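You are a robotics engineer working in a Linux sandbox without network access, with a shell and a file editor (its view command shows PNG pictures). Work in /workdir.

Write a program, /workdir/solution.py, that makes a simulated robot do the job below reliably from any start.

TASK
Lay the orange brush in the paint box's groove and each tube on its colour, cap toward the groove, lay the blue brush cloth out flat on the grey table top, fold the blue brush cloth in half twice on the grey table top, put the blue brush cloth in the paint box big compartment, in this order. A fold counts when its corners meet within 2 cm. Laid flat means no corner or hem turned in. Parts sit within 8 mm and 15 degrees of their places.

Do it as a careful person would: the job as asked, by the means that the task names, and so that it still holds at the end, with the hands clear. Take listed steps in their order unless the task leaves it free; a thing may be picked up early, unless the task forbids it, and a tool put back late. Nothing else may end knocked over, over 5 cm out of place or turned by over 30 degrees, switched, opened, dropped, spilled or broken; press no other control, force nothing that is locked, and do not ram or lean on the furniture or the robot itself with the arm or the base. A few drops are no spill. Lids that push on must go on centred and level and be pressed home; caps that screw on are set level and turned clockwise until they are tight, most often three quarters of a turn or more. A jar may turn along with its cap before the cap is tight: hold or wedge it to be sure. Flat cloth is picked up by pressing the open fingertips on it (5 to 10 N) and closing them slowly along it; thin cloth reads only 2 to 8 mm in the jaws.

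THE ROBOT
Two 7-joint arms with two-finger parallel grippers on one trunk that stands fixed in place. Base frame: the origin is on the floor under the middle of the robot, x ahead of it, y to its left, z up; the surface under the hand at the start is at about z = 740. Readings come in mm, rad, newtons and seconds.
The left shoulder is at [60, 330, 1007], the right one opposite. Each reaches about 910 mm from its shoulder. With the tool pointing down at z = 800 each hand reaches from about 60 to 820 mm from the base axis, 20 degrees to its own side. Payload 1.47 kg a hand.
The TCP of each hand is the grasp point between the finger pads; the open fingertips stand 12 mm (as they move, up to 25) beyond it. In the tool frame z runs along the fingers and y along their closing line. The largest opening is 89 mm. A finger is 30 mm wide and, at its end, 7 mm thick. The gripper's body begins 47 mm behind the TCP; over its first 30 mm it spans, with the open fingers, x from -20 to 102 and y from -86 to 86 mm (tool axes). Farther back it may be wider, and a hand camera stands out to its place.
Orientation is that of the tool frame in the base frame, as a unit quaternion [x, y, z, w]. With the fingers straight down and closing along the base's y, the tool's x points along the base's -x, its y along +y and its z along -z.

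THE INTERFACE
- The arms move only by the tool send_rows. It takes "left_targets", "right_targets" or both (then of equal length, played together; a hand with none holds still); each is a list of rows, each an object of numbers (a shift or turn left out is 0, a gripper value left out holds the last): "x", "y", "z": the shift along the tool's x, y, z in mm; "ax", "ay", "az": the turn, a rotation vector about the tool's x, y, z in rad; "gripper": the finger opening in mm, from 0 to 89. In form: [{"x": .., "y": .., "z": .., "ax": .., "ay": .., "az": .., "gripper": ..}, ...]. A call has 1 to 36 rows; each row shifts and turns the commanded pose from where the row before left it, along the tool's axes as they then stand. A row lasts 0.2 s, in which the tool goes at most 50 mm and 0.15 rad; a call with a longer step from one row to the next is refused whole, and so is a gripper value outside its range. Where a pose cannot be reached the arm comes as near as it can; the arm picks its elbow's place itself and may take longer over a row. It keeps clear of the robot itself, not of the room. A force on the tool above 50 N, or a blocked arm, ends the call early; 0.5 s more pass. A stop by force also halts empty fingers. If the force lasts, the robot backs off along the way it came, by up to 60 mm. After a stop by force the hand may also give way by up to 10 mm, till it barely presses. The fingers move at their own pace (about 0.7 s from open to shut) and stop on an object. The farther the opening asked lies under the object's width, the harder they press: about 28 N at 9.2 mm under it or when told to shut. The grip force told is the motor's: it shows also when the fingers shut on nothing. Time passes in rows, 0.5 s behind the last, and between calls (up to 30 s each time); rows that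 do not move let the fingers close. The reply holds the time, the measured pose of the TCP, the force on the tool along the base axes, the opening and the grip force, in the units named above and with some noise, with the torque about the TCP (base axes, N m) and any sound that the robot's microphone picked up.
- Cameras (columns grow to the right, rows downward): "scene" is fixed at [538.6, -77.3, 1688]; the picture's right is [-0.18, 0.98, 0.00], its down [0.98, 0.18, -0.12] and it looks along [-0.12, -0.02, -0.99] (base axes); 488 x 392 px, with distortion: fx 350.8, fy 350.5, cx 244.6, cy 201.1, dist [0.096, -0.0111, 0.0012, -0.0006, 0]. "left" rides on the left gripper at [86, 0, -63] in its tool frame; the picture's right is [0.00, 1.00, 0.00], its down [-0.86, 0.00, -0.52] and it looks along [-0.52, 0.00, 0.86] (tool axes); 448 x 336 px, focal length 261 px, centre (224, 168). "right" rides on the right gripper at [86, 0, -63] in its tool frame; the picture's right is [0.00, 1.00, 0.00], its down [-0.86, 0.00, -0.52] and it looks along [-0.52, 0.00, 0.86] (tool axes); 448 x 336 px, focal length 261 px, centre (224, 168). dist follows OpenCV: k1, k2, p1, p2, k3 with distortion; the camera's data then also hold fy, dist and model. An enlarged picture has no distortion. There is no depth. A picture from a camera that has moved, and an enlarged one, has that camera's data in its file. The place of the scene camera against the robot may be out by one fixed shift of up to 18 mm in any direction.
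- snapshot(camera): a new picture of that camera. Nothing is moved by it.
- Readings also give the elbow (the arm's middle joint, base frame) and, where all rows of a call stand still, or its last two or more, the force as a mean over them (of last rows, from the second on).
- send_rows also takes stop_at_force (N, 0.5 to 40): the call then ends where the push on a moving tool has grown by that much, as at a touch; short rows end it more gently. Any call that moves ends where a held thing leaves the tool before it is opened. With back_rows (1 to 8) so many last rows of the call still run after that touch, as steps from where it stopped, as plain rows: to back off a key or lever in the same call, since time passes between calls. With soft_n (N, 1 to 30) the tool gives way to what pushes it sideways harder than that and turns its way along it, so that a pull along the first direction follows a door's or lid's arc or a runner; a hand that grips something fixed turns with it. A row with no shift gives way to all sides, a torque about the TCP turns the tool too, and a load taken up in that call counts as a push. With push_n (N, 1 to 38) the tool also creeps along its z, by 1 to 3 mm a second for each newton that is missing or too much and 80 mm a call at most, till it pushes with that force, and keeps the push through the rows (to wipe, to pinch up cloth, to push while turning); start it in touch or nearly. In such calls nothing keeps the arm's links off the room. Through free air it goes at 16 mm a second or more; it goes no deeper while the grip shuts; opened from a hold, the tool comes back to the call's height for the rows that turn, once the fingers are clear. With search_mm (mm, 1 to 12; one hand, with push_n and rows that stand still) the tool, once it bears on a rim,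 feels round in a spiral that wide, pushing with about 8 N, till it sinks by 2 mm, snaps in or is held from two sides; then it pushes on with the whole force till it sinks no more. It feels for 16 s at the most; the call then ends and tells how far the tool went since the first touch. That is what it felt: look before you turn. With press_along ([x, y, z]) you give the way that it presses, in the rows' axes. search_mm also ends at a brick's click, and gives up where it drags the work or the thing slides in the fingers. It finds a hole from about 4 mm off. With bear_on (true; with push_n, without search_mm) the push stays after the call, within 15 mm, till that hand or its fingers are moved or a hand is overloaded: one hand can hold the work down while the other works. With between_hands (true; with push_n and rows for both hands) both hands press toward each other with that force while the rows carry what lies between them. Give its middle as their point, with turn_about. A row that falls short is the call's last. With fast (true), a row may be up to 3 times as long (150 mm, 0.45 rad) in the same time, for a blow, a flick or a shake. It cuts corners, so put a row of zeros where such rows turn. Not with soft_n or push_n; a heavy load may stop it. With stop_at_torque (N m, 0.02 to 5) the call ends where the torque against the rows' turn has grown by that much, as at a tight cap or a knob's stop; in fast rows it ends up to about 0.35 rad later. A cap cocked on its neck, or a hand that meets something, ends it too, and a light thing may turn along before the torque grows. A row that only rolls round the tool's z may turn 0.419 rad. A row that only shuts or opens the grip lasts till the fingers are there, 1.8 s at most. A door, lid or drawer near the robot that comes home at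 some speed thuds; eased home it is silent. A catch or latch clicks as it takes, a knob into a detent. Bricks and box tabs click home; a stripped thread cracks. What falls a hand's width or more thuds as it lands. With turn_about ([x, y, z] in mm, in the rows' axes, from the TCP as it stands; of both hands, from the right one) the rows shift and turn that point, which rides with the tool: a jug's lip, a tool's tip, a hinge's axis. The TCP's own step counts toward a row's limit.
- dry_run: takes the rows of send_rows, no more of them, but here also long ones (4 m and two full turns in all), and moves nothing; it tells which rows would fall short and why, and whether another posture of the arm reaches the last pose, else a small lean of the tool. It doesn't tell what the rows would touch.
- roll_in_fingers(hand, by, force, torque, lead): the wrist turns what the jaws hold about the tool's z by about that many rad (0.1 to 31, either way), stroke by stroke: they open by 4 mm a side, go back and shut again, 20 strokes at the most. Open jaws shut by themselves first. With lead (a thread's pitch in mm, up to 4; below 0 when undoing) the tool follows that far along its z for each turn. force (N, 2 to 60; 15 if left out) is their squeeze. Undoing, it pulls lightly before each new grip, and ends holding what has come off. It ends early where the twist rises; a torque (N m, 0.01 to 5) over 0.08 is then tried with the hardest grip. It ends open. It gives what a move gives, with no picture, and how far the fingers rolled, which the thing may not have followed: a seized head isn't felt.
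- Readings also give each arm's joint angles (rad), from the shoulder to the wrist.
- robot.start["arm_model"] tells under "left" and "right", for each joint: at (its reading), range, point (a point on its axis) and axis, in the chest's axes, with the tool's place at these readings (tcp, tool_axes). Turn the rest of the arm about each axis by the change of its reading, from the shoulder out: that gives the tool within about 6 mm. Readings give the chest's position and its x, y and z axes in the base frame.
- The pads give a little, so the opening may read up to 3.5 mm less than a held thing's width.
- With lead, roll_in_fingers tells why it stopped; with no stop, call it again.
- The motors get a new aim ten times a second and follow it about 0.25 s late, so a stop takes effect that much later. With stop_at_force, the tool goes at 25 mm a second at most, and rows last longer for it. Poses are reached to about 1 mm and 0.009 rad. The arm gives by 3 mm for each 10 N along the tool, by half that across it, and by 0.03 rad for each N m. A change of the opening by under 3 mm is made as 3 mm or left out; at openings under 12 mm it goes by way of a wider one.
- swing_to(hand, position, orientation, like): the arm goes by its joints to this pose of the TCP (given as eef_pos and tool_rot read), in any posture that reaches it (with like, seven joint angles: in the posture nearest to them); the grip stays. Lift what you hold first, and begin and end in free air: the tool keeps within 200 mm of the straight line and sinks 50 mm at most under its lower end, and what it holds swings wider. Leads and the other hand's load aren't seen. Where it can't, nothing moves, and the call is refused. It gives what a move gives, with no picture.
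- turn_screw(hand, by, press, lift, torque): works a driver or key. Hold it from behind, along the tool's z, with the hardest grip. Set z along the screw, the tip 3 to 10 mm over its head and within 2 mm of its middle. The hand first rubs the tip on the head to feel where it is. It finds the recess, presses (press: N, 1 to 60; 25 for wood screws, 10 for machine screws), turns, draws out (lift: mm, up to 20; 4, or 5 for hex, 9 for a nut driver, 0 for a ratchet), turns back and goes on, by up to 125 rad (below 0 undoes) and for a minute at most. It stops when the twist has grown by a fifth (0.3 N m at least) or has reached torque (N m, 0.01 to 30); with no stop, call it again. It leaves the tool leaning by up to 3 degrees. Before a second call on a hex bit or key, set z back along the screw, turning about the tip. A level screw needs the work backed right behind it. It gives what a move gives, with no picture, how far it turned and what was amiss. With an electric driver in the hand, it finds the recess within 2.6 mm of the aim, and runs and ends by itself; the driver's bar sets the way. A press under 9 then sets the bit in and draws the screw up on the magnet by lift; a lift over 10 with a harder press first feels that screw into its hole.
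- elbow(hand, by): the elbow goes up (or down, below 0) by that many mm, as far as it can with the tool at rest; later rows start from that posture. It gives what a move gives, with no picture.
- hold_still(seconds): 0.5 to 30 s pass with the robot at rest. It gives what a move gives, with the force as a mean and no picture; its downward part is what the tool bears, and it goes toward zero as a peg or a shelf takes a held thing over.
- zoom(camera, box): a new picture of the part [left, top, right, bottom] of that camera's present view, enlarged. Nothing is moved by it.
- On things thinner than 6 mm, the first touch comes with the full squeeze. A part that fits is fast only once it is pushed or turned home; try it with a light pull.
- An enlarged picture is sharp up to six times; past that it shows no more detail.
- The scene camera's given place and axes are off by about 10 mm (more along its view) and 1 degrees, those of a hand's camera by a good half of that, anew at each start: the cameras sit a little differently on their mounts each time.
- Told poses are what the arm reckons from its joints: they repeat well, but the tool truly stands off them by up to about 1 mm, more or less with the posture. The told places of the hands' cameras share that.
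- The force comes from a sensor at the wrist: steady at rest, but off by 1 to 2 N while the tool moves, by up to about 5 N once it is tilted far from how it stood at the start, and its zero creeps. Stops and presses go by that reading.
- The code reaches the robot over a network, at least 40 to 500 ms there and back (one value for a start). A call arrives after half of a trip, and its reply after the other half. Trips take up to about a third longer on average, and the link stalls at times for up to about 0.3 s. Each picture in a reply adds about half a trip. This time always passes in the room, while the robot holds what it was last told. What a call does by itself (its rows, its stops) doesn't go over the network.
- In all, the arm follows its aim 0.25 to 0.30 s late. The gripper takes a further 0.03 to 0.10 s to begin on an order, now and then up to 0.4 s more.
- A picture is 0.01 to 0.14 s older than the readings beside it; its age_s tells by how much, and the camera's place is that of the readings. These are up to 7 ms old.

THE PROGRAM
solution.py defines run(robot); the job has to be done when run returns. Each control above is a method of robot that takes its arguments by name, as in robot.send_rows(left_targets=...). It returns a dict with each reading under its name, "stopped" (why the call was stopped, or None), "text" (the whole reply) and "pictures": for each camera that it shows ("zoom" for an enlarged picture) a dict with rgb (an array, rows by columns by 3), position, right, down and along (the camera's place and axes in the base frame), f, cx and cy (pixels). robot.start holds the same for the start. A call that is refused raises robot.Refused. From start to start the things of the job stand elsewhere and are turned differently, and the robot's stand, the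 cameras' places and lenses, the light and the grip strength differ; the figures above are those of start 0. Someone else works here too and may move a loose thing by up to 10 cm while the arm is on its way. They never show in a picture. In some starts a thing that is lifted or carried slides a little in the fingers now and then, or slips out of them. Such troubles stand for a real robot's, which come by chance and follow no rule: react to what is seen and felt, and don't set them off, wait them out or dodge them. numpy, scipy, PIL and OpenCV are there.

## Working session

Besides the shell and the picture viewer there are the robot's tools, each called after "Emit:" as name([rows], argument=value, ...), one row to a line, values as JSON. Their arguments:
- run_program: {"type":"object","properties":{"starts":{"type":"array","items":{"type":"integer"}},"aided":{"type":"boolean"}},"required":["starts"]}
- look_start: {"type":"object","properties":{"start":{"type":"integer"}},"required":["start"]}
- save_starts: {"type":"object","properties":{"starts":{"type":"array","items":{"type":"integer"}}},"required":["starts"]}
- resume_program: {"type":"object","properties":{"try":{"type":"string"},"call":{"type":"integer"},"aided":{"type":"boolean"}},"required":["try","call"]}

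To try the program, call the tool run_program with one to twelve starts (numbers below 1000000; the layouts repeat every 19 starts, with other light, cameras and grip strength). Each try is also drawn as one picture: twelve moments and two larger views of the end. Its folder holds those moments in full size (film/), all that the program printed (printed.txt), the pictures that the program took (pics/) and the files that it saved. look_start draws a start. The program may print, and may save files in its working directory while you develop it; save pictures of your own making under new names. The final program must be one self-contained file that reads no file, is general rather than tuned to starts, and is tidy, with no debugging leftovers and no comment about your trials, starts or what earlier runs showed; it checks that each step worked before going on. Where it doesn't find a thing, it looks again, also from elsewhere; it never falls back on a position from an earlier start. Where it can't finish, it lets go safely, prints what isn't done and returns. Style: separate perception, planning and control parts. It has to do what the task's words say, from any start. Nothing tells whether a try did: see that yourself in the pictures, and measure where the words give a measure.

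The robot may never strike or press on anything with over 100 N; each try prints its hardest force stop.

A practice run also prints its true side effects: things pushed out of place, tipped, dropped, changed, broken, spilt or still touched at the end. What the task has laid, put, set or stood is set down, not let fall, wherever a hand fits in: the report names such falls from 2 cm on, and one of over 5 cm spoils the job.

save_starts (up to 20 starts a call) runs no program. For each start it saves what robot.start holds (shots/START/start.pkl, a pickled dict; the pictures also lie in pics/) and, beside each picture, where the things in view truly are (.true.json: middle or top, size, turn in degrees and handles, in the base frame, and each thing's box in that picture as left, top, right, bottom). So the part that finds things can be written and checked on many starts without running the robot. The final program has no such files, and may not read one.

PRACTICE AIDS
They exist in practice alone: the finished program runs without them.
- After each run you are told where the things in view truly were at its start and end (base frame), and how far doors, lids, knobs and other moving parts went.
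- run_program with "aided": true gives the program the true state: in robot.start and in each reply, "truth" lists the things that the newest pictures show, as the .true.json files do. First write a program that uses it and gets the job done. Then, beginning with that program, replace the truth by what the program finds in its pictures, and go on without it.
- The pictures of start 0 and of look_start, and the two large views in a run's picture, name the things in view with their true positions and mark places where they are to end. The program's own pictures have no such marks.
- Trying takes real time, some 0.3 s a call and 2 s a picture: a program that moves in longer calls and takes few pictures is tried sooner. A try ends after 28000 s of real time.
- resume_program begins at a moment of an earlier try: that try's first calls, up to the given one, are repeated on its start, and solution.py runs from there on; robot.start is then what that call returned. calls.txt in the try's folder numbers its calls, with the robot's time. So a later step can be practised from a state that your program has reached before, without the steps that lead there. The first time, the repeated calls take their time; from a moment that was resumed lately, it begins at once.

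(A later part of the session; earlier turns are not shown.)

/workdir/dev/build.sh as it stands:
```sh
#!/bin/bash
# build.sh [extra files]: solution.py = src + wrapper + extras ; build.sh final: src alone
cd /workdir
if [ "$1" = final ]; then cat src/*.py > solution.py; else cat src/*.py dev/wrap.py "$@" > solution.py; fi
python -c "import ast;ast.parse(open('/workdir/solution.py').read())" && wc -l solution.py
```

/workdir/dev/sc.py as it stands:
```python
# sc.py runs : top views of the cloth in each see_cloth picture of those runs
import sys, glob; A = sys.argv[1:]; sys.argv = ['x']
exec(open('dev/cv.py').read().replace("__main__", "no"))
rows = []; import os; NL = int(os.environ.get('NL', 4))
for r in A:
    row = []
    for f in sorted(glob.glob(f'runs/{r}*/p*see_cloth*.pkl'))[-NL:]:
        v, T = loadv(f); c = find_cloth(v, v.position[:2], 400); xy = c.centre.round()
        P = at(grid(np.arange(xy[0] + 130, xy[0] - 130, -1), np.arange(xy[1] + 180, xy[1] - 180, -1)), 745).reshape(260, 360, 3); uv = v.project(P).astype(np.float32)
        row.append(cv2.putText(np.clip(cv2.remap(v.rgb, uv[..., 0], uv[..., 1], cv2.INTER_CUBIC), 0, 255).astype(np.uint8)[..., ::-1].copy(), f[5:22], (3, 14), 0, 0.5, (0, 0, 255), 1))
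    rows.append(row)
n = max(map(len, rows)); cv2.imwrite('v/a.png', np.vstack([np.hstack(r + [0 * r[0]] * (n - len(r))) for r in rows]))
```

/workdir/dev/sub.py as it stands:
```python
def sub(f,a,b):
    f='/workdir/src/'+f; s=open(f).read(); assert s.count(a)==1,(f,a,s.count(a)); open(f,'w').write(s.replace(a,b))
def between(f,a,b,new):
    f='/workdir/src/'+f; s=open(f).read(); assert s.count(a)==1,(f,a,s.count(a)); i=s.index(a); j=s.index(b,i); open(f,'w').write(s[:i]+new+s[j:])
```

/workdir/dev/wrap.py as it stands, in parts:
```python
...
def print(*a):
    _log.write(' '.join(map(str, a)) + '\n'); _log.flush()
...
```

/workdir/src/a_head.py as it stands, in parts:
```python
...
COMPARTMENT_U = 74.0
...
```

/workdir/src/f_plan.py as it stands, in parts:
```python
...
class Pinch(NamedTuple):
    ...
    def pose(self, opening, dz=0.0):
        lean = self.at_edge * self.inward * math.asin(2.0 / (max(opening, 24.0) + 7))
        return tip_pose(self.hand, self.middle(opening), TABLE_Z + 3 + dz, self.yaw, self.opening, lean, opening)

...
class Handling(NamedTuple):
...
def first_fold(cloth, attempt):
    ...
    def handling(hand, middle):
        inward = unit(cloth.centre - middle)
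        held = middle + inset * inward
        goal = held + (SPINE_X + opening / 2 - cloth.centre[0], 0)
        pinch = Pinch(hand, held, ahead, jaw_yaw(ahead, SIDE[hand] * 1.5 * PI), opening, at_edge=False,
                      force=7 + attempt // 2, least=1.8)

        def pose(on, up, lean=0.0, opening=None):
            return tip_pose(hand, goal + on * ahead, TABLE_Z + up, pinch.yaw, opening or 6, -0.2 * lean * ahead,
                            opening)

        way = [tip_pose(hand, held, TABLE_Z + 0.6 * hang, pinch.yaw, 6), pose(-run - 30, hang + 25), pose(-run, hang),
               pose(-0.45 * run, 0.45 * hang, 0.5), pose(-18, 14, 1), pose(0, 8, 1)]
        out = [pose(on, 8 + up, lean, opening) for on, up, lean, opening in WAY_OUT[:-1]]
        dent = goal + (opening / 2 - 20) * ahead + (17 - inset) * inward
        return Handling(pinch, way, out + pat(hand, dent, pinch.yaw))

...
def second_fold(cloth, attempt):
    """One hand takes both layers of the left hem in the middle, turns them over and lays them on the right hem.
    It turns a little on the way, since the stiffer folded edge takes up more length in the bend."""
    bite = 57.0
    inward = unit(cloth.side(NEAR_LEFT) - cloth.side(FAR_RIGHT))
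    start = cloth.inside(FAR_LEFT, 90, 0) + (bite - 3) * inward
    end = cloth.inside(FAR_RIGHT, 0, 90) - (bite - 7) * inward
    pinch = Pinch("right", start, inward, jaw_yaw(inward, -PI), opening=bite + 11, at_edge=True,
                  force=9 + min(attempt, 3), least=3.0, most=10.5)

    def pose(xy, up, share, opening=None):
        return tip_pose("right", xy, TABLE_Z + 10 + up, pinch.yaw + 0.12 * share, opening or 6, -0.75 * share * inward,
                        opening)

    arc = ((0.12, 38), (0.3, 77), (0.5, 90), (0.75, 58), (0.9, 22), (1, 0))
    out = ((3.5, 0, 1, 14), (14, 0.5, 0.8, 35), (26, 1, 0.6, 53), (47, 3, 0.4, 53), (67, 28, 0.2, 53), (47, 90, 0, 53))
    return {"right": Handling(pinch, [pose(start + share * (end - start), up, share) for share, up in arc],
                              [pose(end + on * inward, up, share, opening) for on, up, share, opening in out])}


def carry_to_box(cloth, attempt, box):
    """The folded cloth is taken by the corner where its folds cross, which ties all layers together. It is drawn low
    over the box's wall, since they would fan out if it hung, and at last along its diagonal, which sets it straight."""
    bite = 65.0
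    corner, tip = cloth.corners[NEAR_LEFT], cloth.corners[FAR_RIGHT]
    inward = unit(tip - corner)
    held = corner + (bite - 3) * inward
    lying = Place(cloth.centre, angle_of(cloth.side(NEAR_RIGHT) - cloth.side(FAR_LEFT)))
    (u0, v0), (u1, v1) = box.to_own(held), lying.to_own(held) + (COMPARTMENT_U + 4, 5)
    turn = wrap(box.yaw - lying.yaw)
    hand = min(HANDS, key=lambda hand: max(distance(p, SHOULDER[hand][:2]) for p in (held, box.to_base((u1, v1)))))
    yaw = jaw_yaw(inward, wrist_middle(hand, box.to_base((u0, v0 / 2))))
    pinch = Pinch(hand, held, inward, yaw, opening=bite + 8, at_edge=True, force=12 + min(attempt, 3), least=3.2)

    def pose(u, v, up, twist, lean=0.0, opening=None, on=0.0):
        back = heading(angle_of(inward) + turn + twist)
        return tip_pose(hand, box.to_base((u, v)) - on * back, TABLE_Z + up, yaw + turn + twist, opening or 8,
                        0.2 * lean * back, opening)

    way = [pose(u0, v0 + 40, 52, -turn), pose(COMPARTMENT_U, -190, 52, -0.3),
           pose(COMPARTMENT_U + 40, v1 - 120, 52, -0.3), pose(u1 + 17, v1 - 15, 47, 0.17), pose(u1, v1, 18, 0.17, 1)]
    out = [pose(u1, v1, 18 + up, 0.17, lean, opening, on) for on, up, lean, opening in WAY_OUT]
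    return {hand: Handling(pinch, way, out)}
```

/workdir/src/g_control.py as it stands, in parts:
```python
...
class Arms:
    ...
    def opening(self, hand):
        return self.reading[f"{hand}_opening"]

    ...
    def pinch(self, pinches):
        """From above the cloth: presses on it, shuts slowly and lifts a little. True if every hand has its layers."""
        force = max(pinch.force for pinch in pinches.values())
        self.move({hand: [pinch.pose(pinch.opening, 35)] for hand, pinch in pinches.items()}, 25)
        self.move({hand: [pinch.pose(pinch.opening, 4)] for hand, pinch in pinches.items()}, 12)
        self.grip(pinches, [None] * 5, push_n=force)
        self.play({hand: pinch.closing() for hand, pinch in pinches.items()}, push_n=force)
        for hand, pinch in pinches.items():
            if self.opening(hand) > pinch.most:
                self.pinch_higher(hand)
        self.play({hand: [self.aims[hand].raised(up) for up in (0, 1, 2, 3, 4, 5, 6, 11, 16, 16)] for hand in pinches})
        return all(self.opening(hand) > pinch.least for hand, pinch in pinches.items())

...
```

View /workdir/v/a.png

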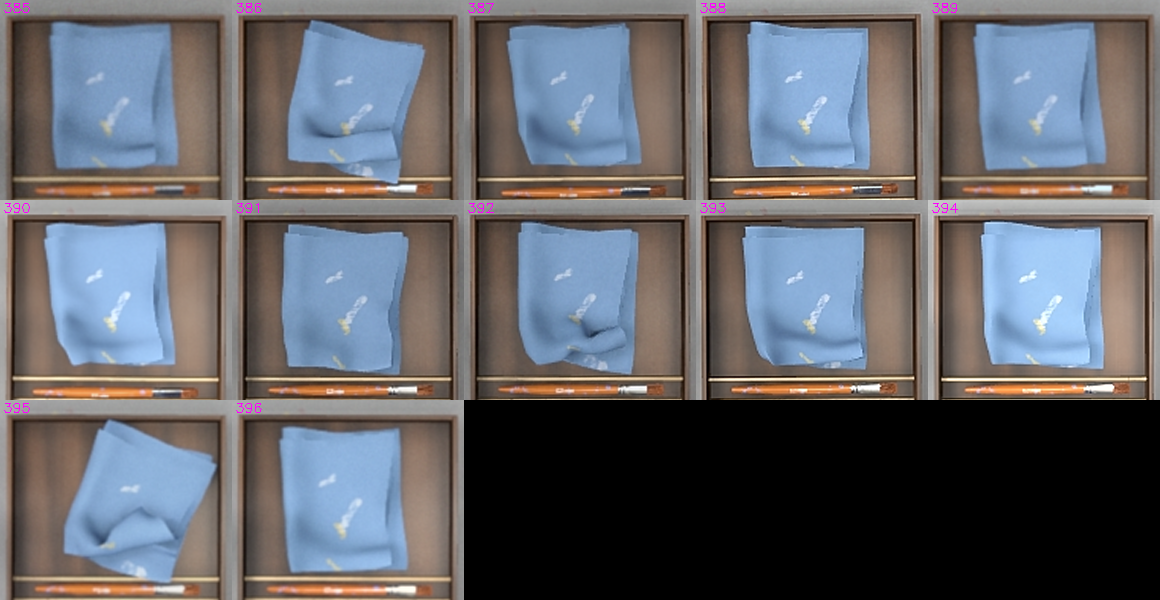

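```bash
cd /workdir && python dev/sc.py 087_start395 087_start386 087_start391 087_start389 && grep -E 'CLOTH|PINCH' runs/087_start395/log.txt | tail -12 | cut -c1-150
```

```text
PINCH left 0 2.4 True
PINCH right 0 2.4 True
CLOTH [[295, 2], [299, -304], [622, -307], [618, 0]] len [306.  323.1 306.3 322.7] gaps [3.7 2.9 3.7 2.6] area 0.861 True
CLOTH [[336, 4], [336, -302], [701, -304], [698, -3]] len [305.9 365.2 300.8 362.6] gaps [4.2 3.7 4.  1.9] area 0.965 True
CLOTH [[281, 0], [281, -303], [644, -311], [643, -7]] len [303.4 363.5 304.2 361.3] gaps [4.4 1.1 2.6 0.7] area 0.97 True
PINCH left 0 12.3 True
PINCH right 0 2.7 True
CLOTH [[396, -1], [392, -304], [573, -301], [565, 15]] len [303.3 181.4 315.9 170.1] gaps [3.9 5.4 2.2 9.2] area 0.491 True
PINCH right 0 3.3 True
CLOTH [[403, -153], [391, -301], [574, -303], [584, -146]] len [148.3 183.5 157.2 181.7] gaps [0.8 4.8 2.1 7.1] area 0.249 True
PINCH left 0 4.5 True
CLOTH [[452, 254], [405, 111], [563, 42], [624, 196]] len [150.3 173.  164.7 181.8] gaps [ 8.1  1.6 10.3 11.5] area 0.241 True
```

View /workdir/v/a.png

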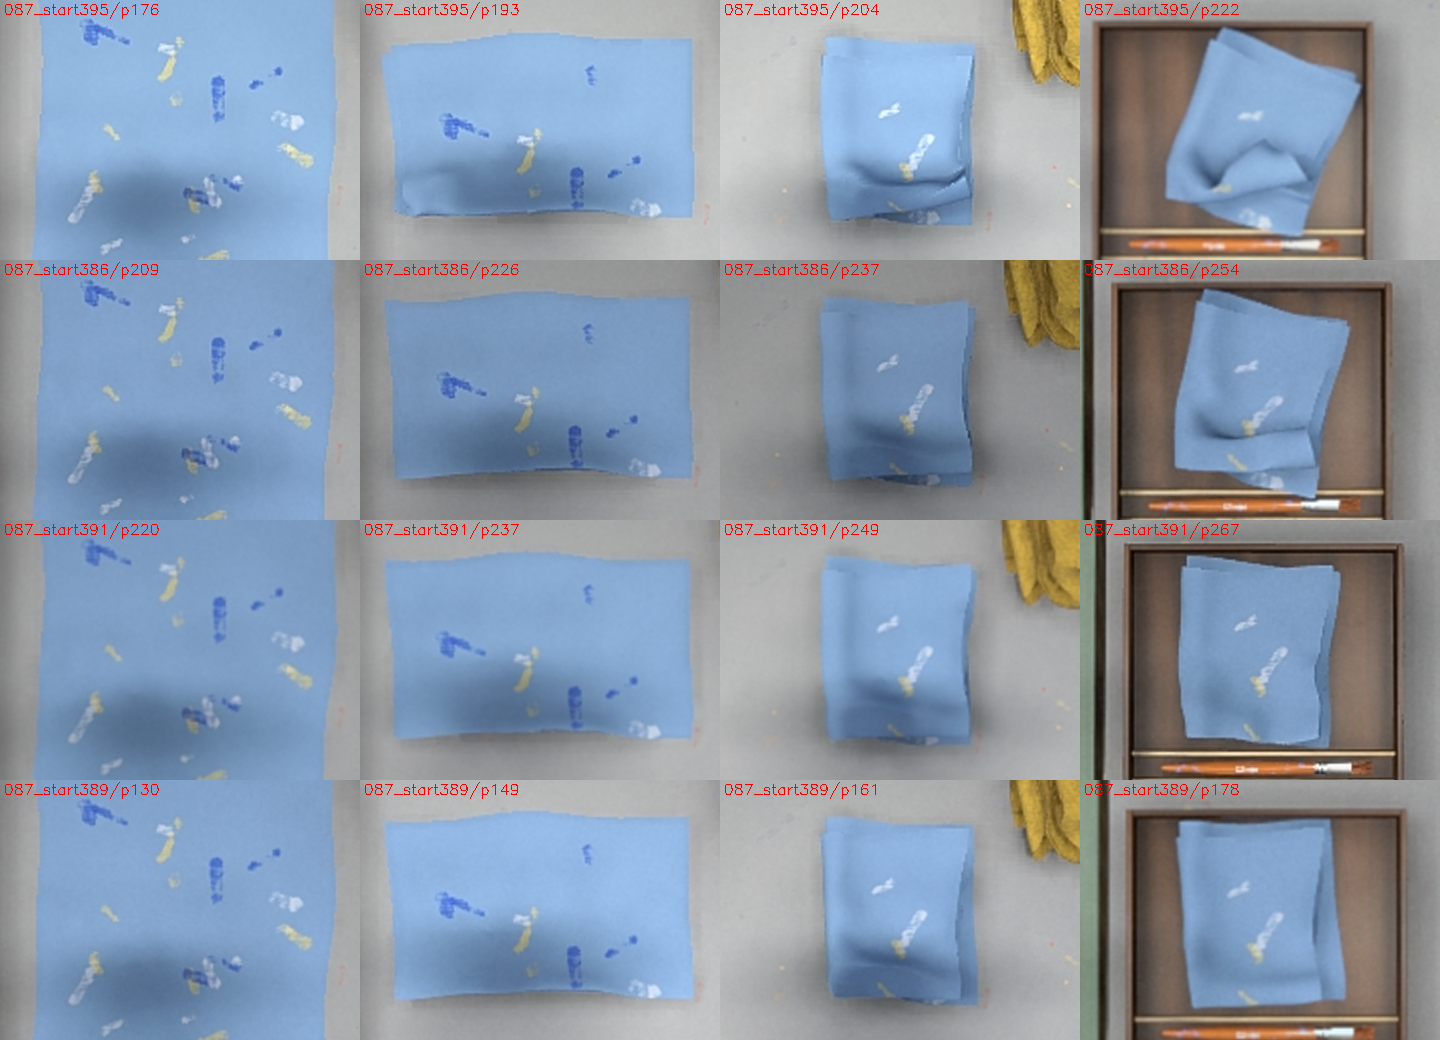

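```bash
cd /workdir && python - <<'E'
import glob,re,collections
c=collections.Counter(); odd=[]
for d in sorted(glob.glob('runs/*')):
    if int(d[5:8])<43: continue
    try: L=[l.split() for l in open(d+'/log.txt') if l.startswith('PINCH')]
    except: continue
    i=0
    while i+1<len(L):
        if L[i][1]=='left' and L[i+1][1]=='right' and float(L[i+1][3])<3.05 or (L[i][1]=='left' and L[i+1][1]=='right' and float(L[i][3])<3.05):
            for l in L[i:i+2]:
                o=float(l[3]); c[round(o)]+=1
                if o>3.1: odd.append((d[5:],l[1],o,l[4]))
            i+=2
        else: i+=1
print(sorted(c.items())); print(odd)
E
grep -B3 -A14 'held thing left' runs/087_start396/log.txt | grep -E 'LAYOUT|STOP|take|lay' | cut -c1-230 | head -24
```

```text
[(2, 214), (3, 31), (4, 1), (12, 2)]
[('066_start365', 'left', 3.2, 'True'), ('067_start361', 'right', 12.4, 'True'), ('067_start371', 'left', 3.7, 'True'), ('087_start395', 'left', 12.3, 'True')]
[74] t=181.0 move/go/take l [496.0, 177.0, 777.3] F=[-0.2, 0.1, 0.0] o=40.8 j=[0.3 0.3 0. ]
[75] t=182.4 grip/take/transfer l [496.0, 177.0, 777.2] F=[-0.3, 0.1, 0.0] o=30.4 j=[0.3 0.3 0. ]
[76] t=183.7 move/go/take l [496.5, 178.6, 808.2] F=[-0.4, 0.1, 0.1] o=20.0 j=[0.3 0.2 0. ]
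   STOP stopped in row 3 (left hand): the held thing left the tool; the commanded pose is now the measured one
[78] PIC left see_box-see_layout-stow_parts
LAYOUT [438.2 228.4] -0.3 red:[549,162],90 blue:[494,162],91 green:[445,295],-91 yellow:[445,162],90 black:[323,124],5 white:[325,335],-4 brush:[399,228],-91
[81] t=201.4 move/go/take l [495.7, 216.8, 795.7] F=[-0.3, 0.0, 0.3] o=29.6 j=[0.2 0.2 0. ]
[82] t=203.0 move/go/take l [495.5, 216.9, 780.5] F=[-0.1, 0.3, 0.2] o=29.6 j=[0.2 0.3 0. ]
[83] t=204.7 grip/take/transfer l [495.2, 216.9, 780.3] F=[-0.2, 0.0, 0.0] o=16.8 j=[0.2 0.3 0. ]
[84] t=205.8 move/go/take l [492.8, 217.0, 812.2] F=[-0.3, 0.2, -0.2] o=9.2 j=[0.2 0.2 0. ]
   STOP stopped in row 3 (left hand): the held thing left the tool; the commanded pose is now the measured one
[86] PIC left see_box-see_layout-stow_parts
LAYOUT [438.4 228.6] -0.2 red:[549,162],90 blue:[495,163],90 green:[445,295],-91 yellow:[445,163],91 black:[323,124],5 white:[325,335],-4 brush:[399,227],-91
[89] t=223.1 move/go/take l [444.3, 178.6, 795.6] F=[-0.4, 0.0, 0.3] o=41.2 j=[0.2 0.1 0.2]
[90] t=224.7 move/go/take l [444.5, 178.9, 776.8] F=[0.0, 0.1, 0.1] o=41.2 j=[0.2 0.2 0.2]
[91] t=226.3 grip/take/transfer l [444.4, 178.9, 776.9] F=[-0.5, 0.1, 0.3] o=30.0 j=[0.2 0.2 0.2]
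[92] t=227.5 move/go/take l [443.7, 178.2, 809.1] F=[-0.1, 0.0, -0.7] o=30.0 j=[0.2 0.1 0.2]
[93] t=230.8 move/go/lay l [340.8, 293.6, 809.2] F=[-0.3, 0.6, -0.4] o=30.0 j=[ 0.1 -0.3 -0. ]
[94] t=232.5 move/go/lay l [341.6, 293.6, 784.7] F=[-0.1, 0.3, -1.0] o=30.0 j=[ 0.1 -0.2 -0. ]
[95] t=233.7 grip/let_go/lay l [341.7, 293.6, 784.6] F=[0.1, 0.1, 0.2] o=34.0 j=[ 0.1 -0.2 -0. ]
[103] t=254.0 grip/take/transfer l [548.0, 178.2, 778.3] F=[-0.1, 0.2, 0.0] o=29.6 j=[-0.1  0.4  0.4]
[104] t=255.2 move/go/take l [549.2, 177.7, 808.5] F=[0.1, 0.3, -0.5] o=29.6 j=[-0.1  0.4  0.4]
[105] t=257.6 move/go/lay l [437.2, 217.1, 809.1] F=[0.0, 0.2, 0.0] o=19.2 j=[-0.3  0.   0.6]
   STOP stopped in row 10 (left hand): the held thing left the tool; the commanded pose is now the measured one
```

```bash
cd /workdir && python - <<'E'
exec(open('/workdir/dev/sub.py').read())
sub('f_plan.py','''force=7 + attempt // 2, least=1.8)''','''force=7 + attempt // 2, least=1.8, most=6.0)''')
sub('f_plan.py','''least=3.0, most=10.5)''','''least=2.9, most=10.5)''')
sub('f_plan.py','''(COMPARTMENT_U + 4, 5)''','''(COMPARTMENT_U + 3, 5)''')
sub('f_plan.py','''47, 0.17), pose(u1, v1, 18, 0.17, 1)]''','''47, 0.16), pose(u1, v1, 18, 0.16, 1)]''')
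sub('f_plan.py','''18 + up, 0.17, lean''','''18 + up, 0.16, lean''')
sub('g_control.py','''            if self.opening(hand) > pinch.most:''','''            if pinch.at_edge and self.opening(hand) > pinch.most:''')
sub('g_control.py','''all(self.opening(hand) > pinch.least for hand''','''all(pinch.least < self.opening(hand) <= pinch.most for hand''')
E
dev/build.sh; awk 'length>120' src/*.py
```

```text
1777 solution.py
```

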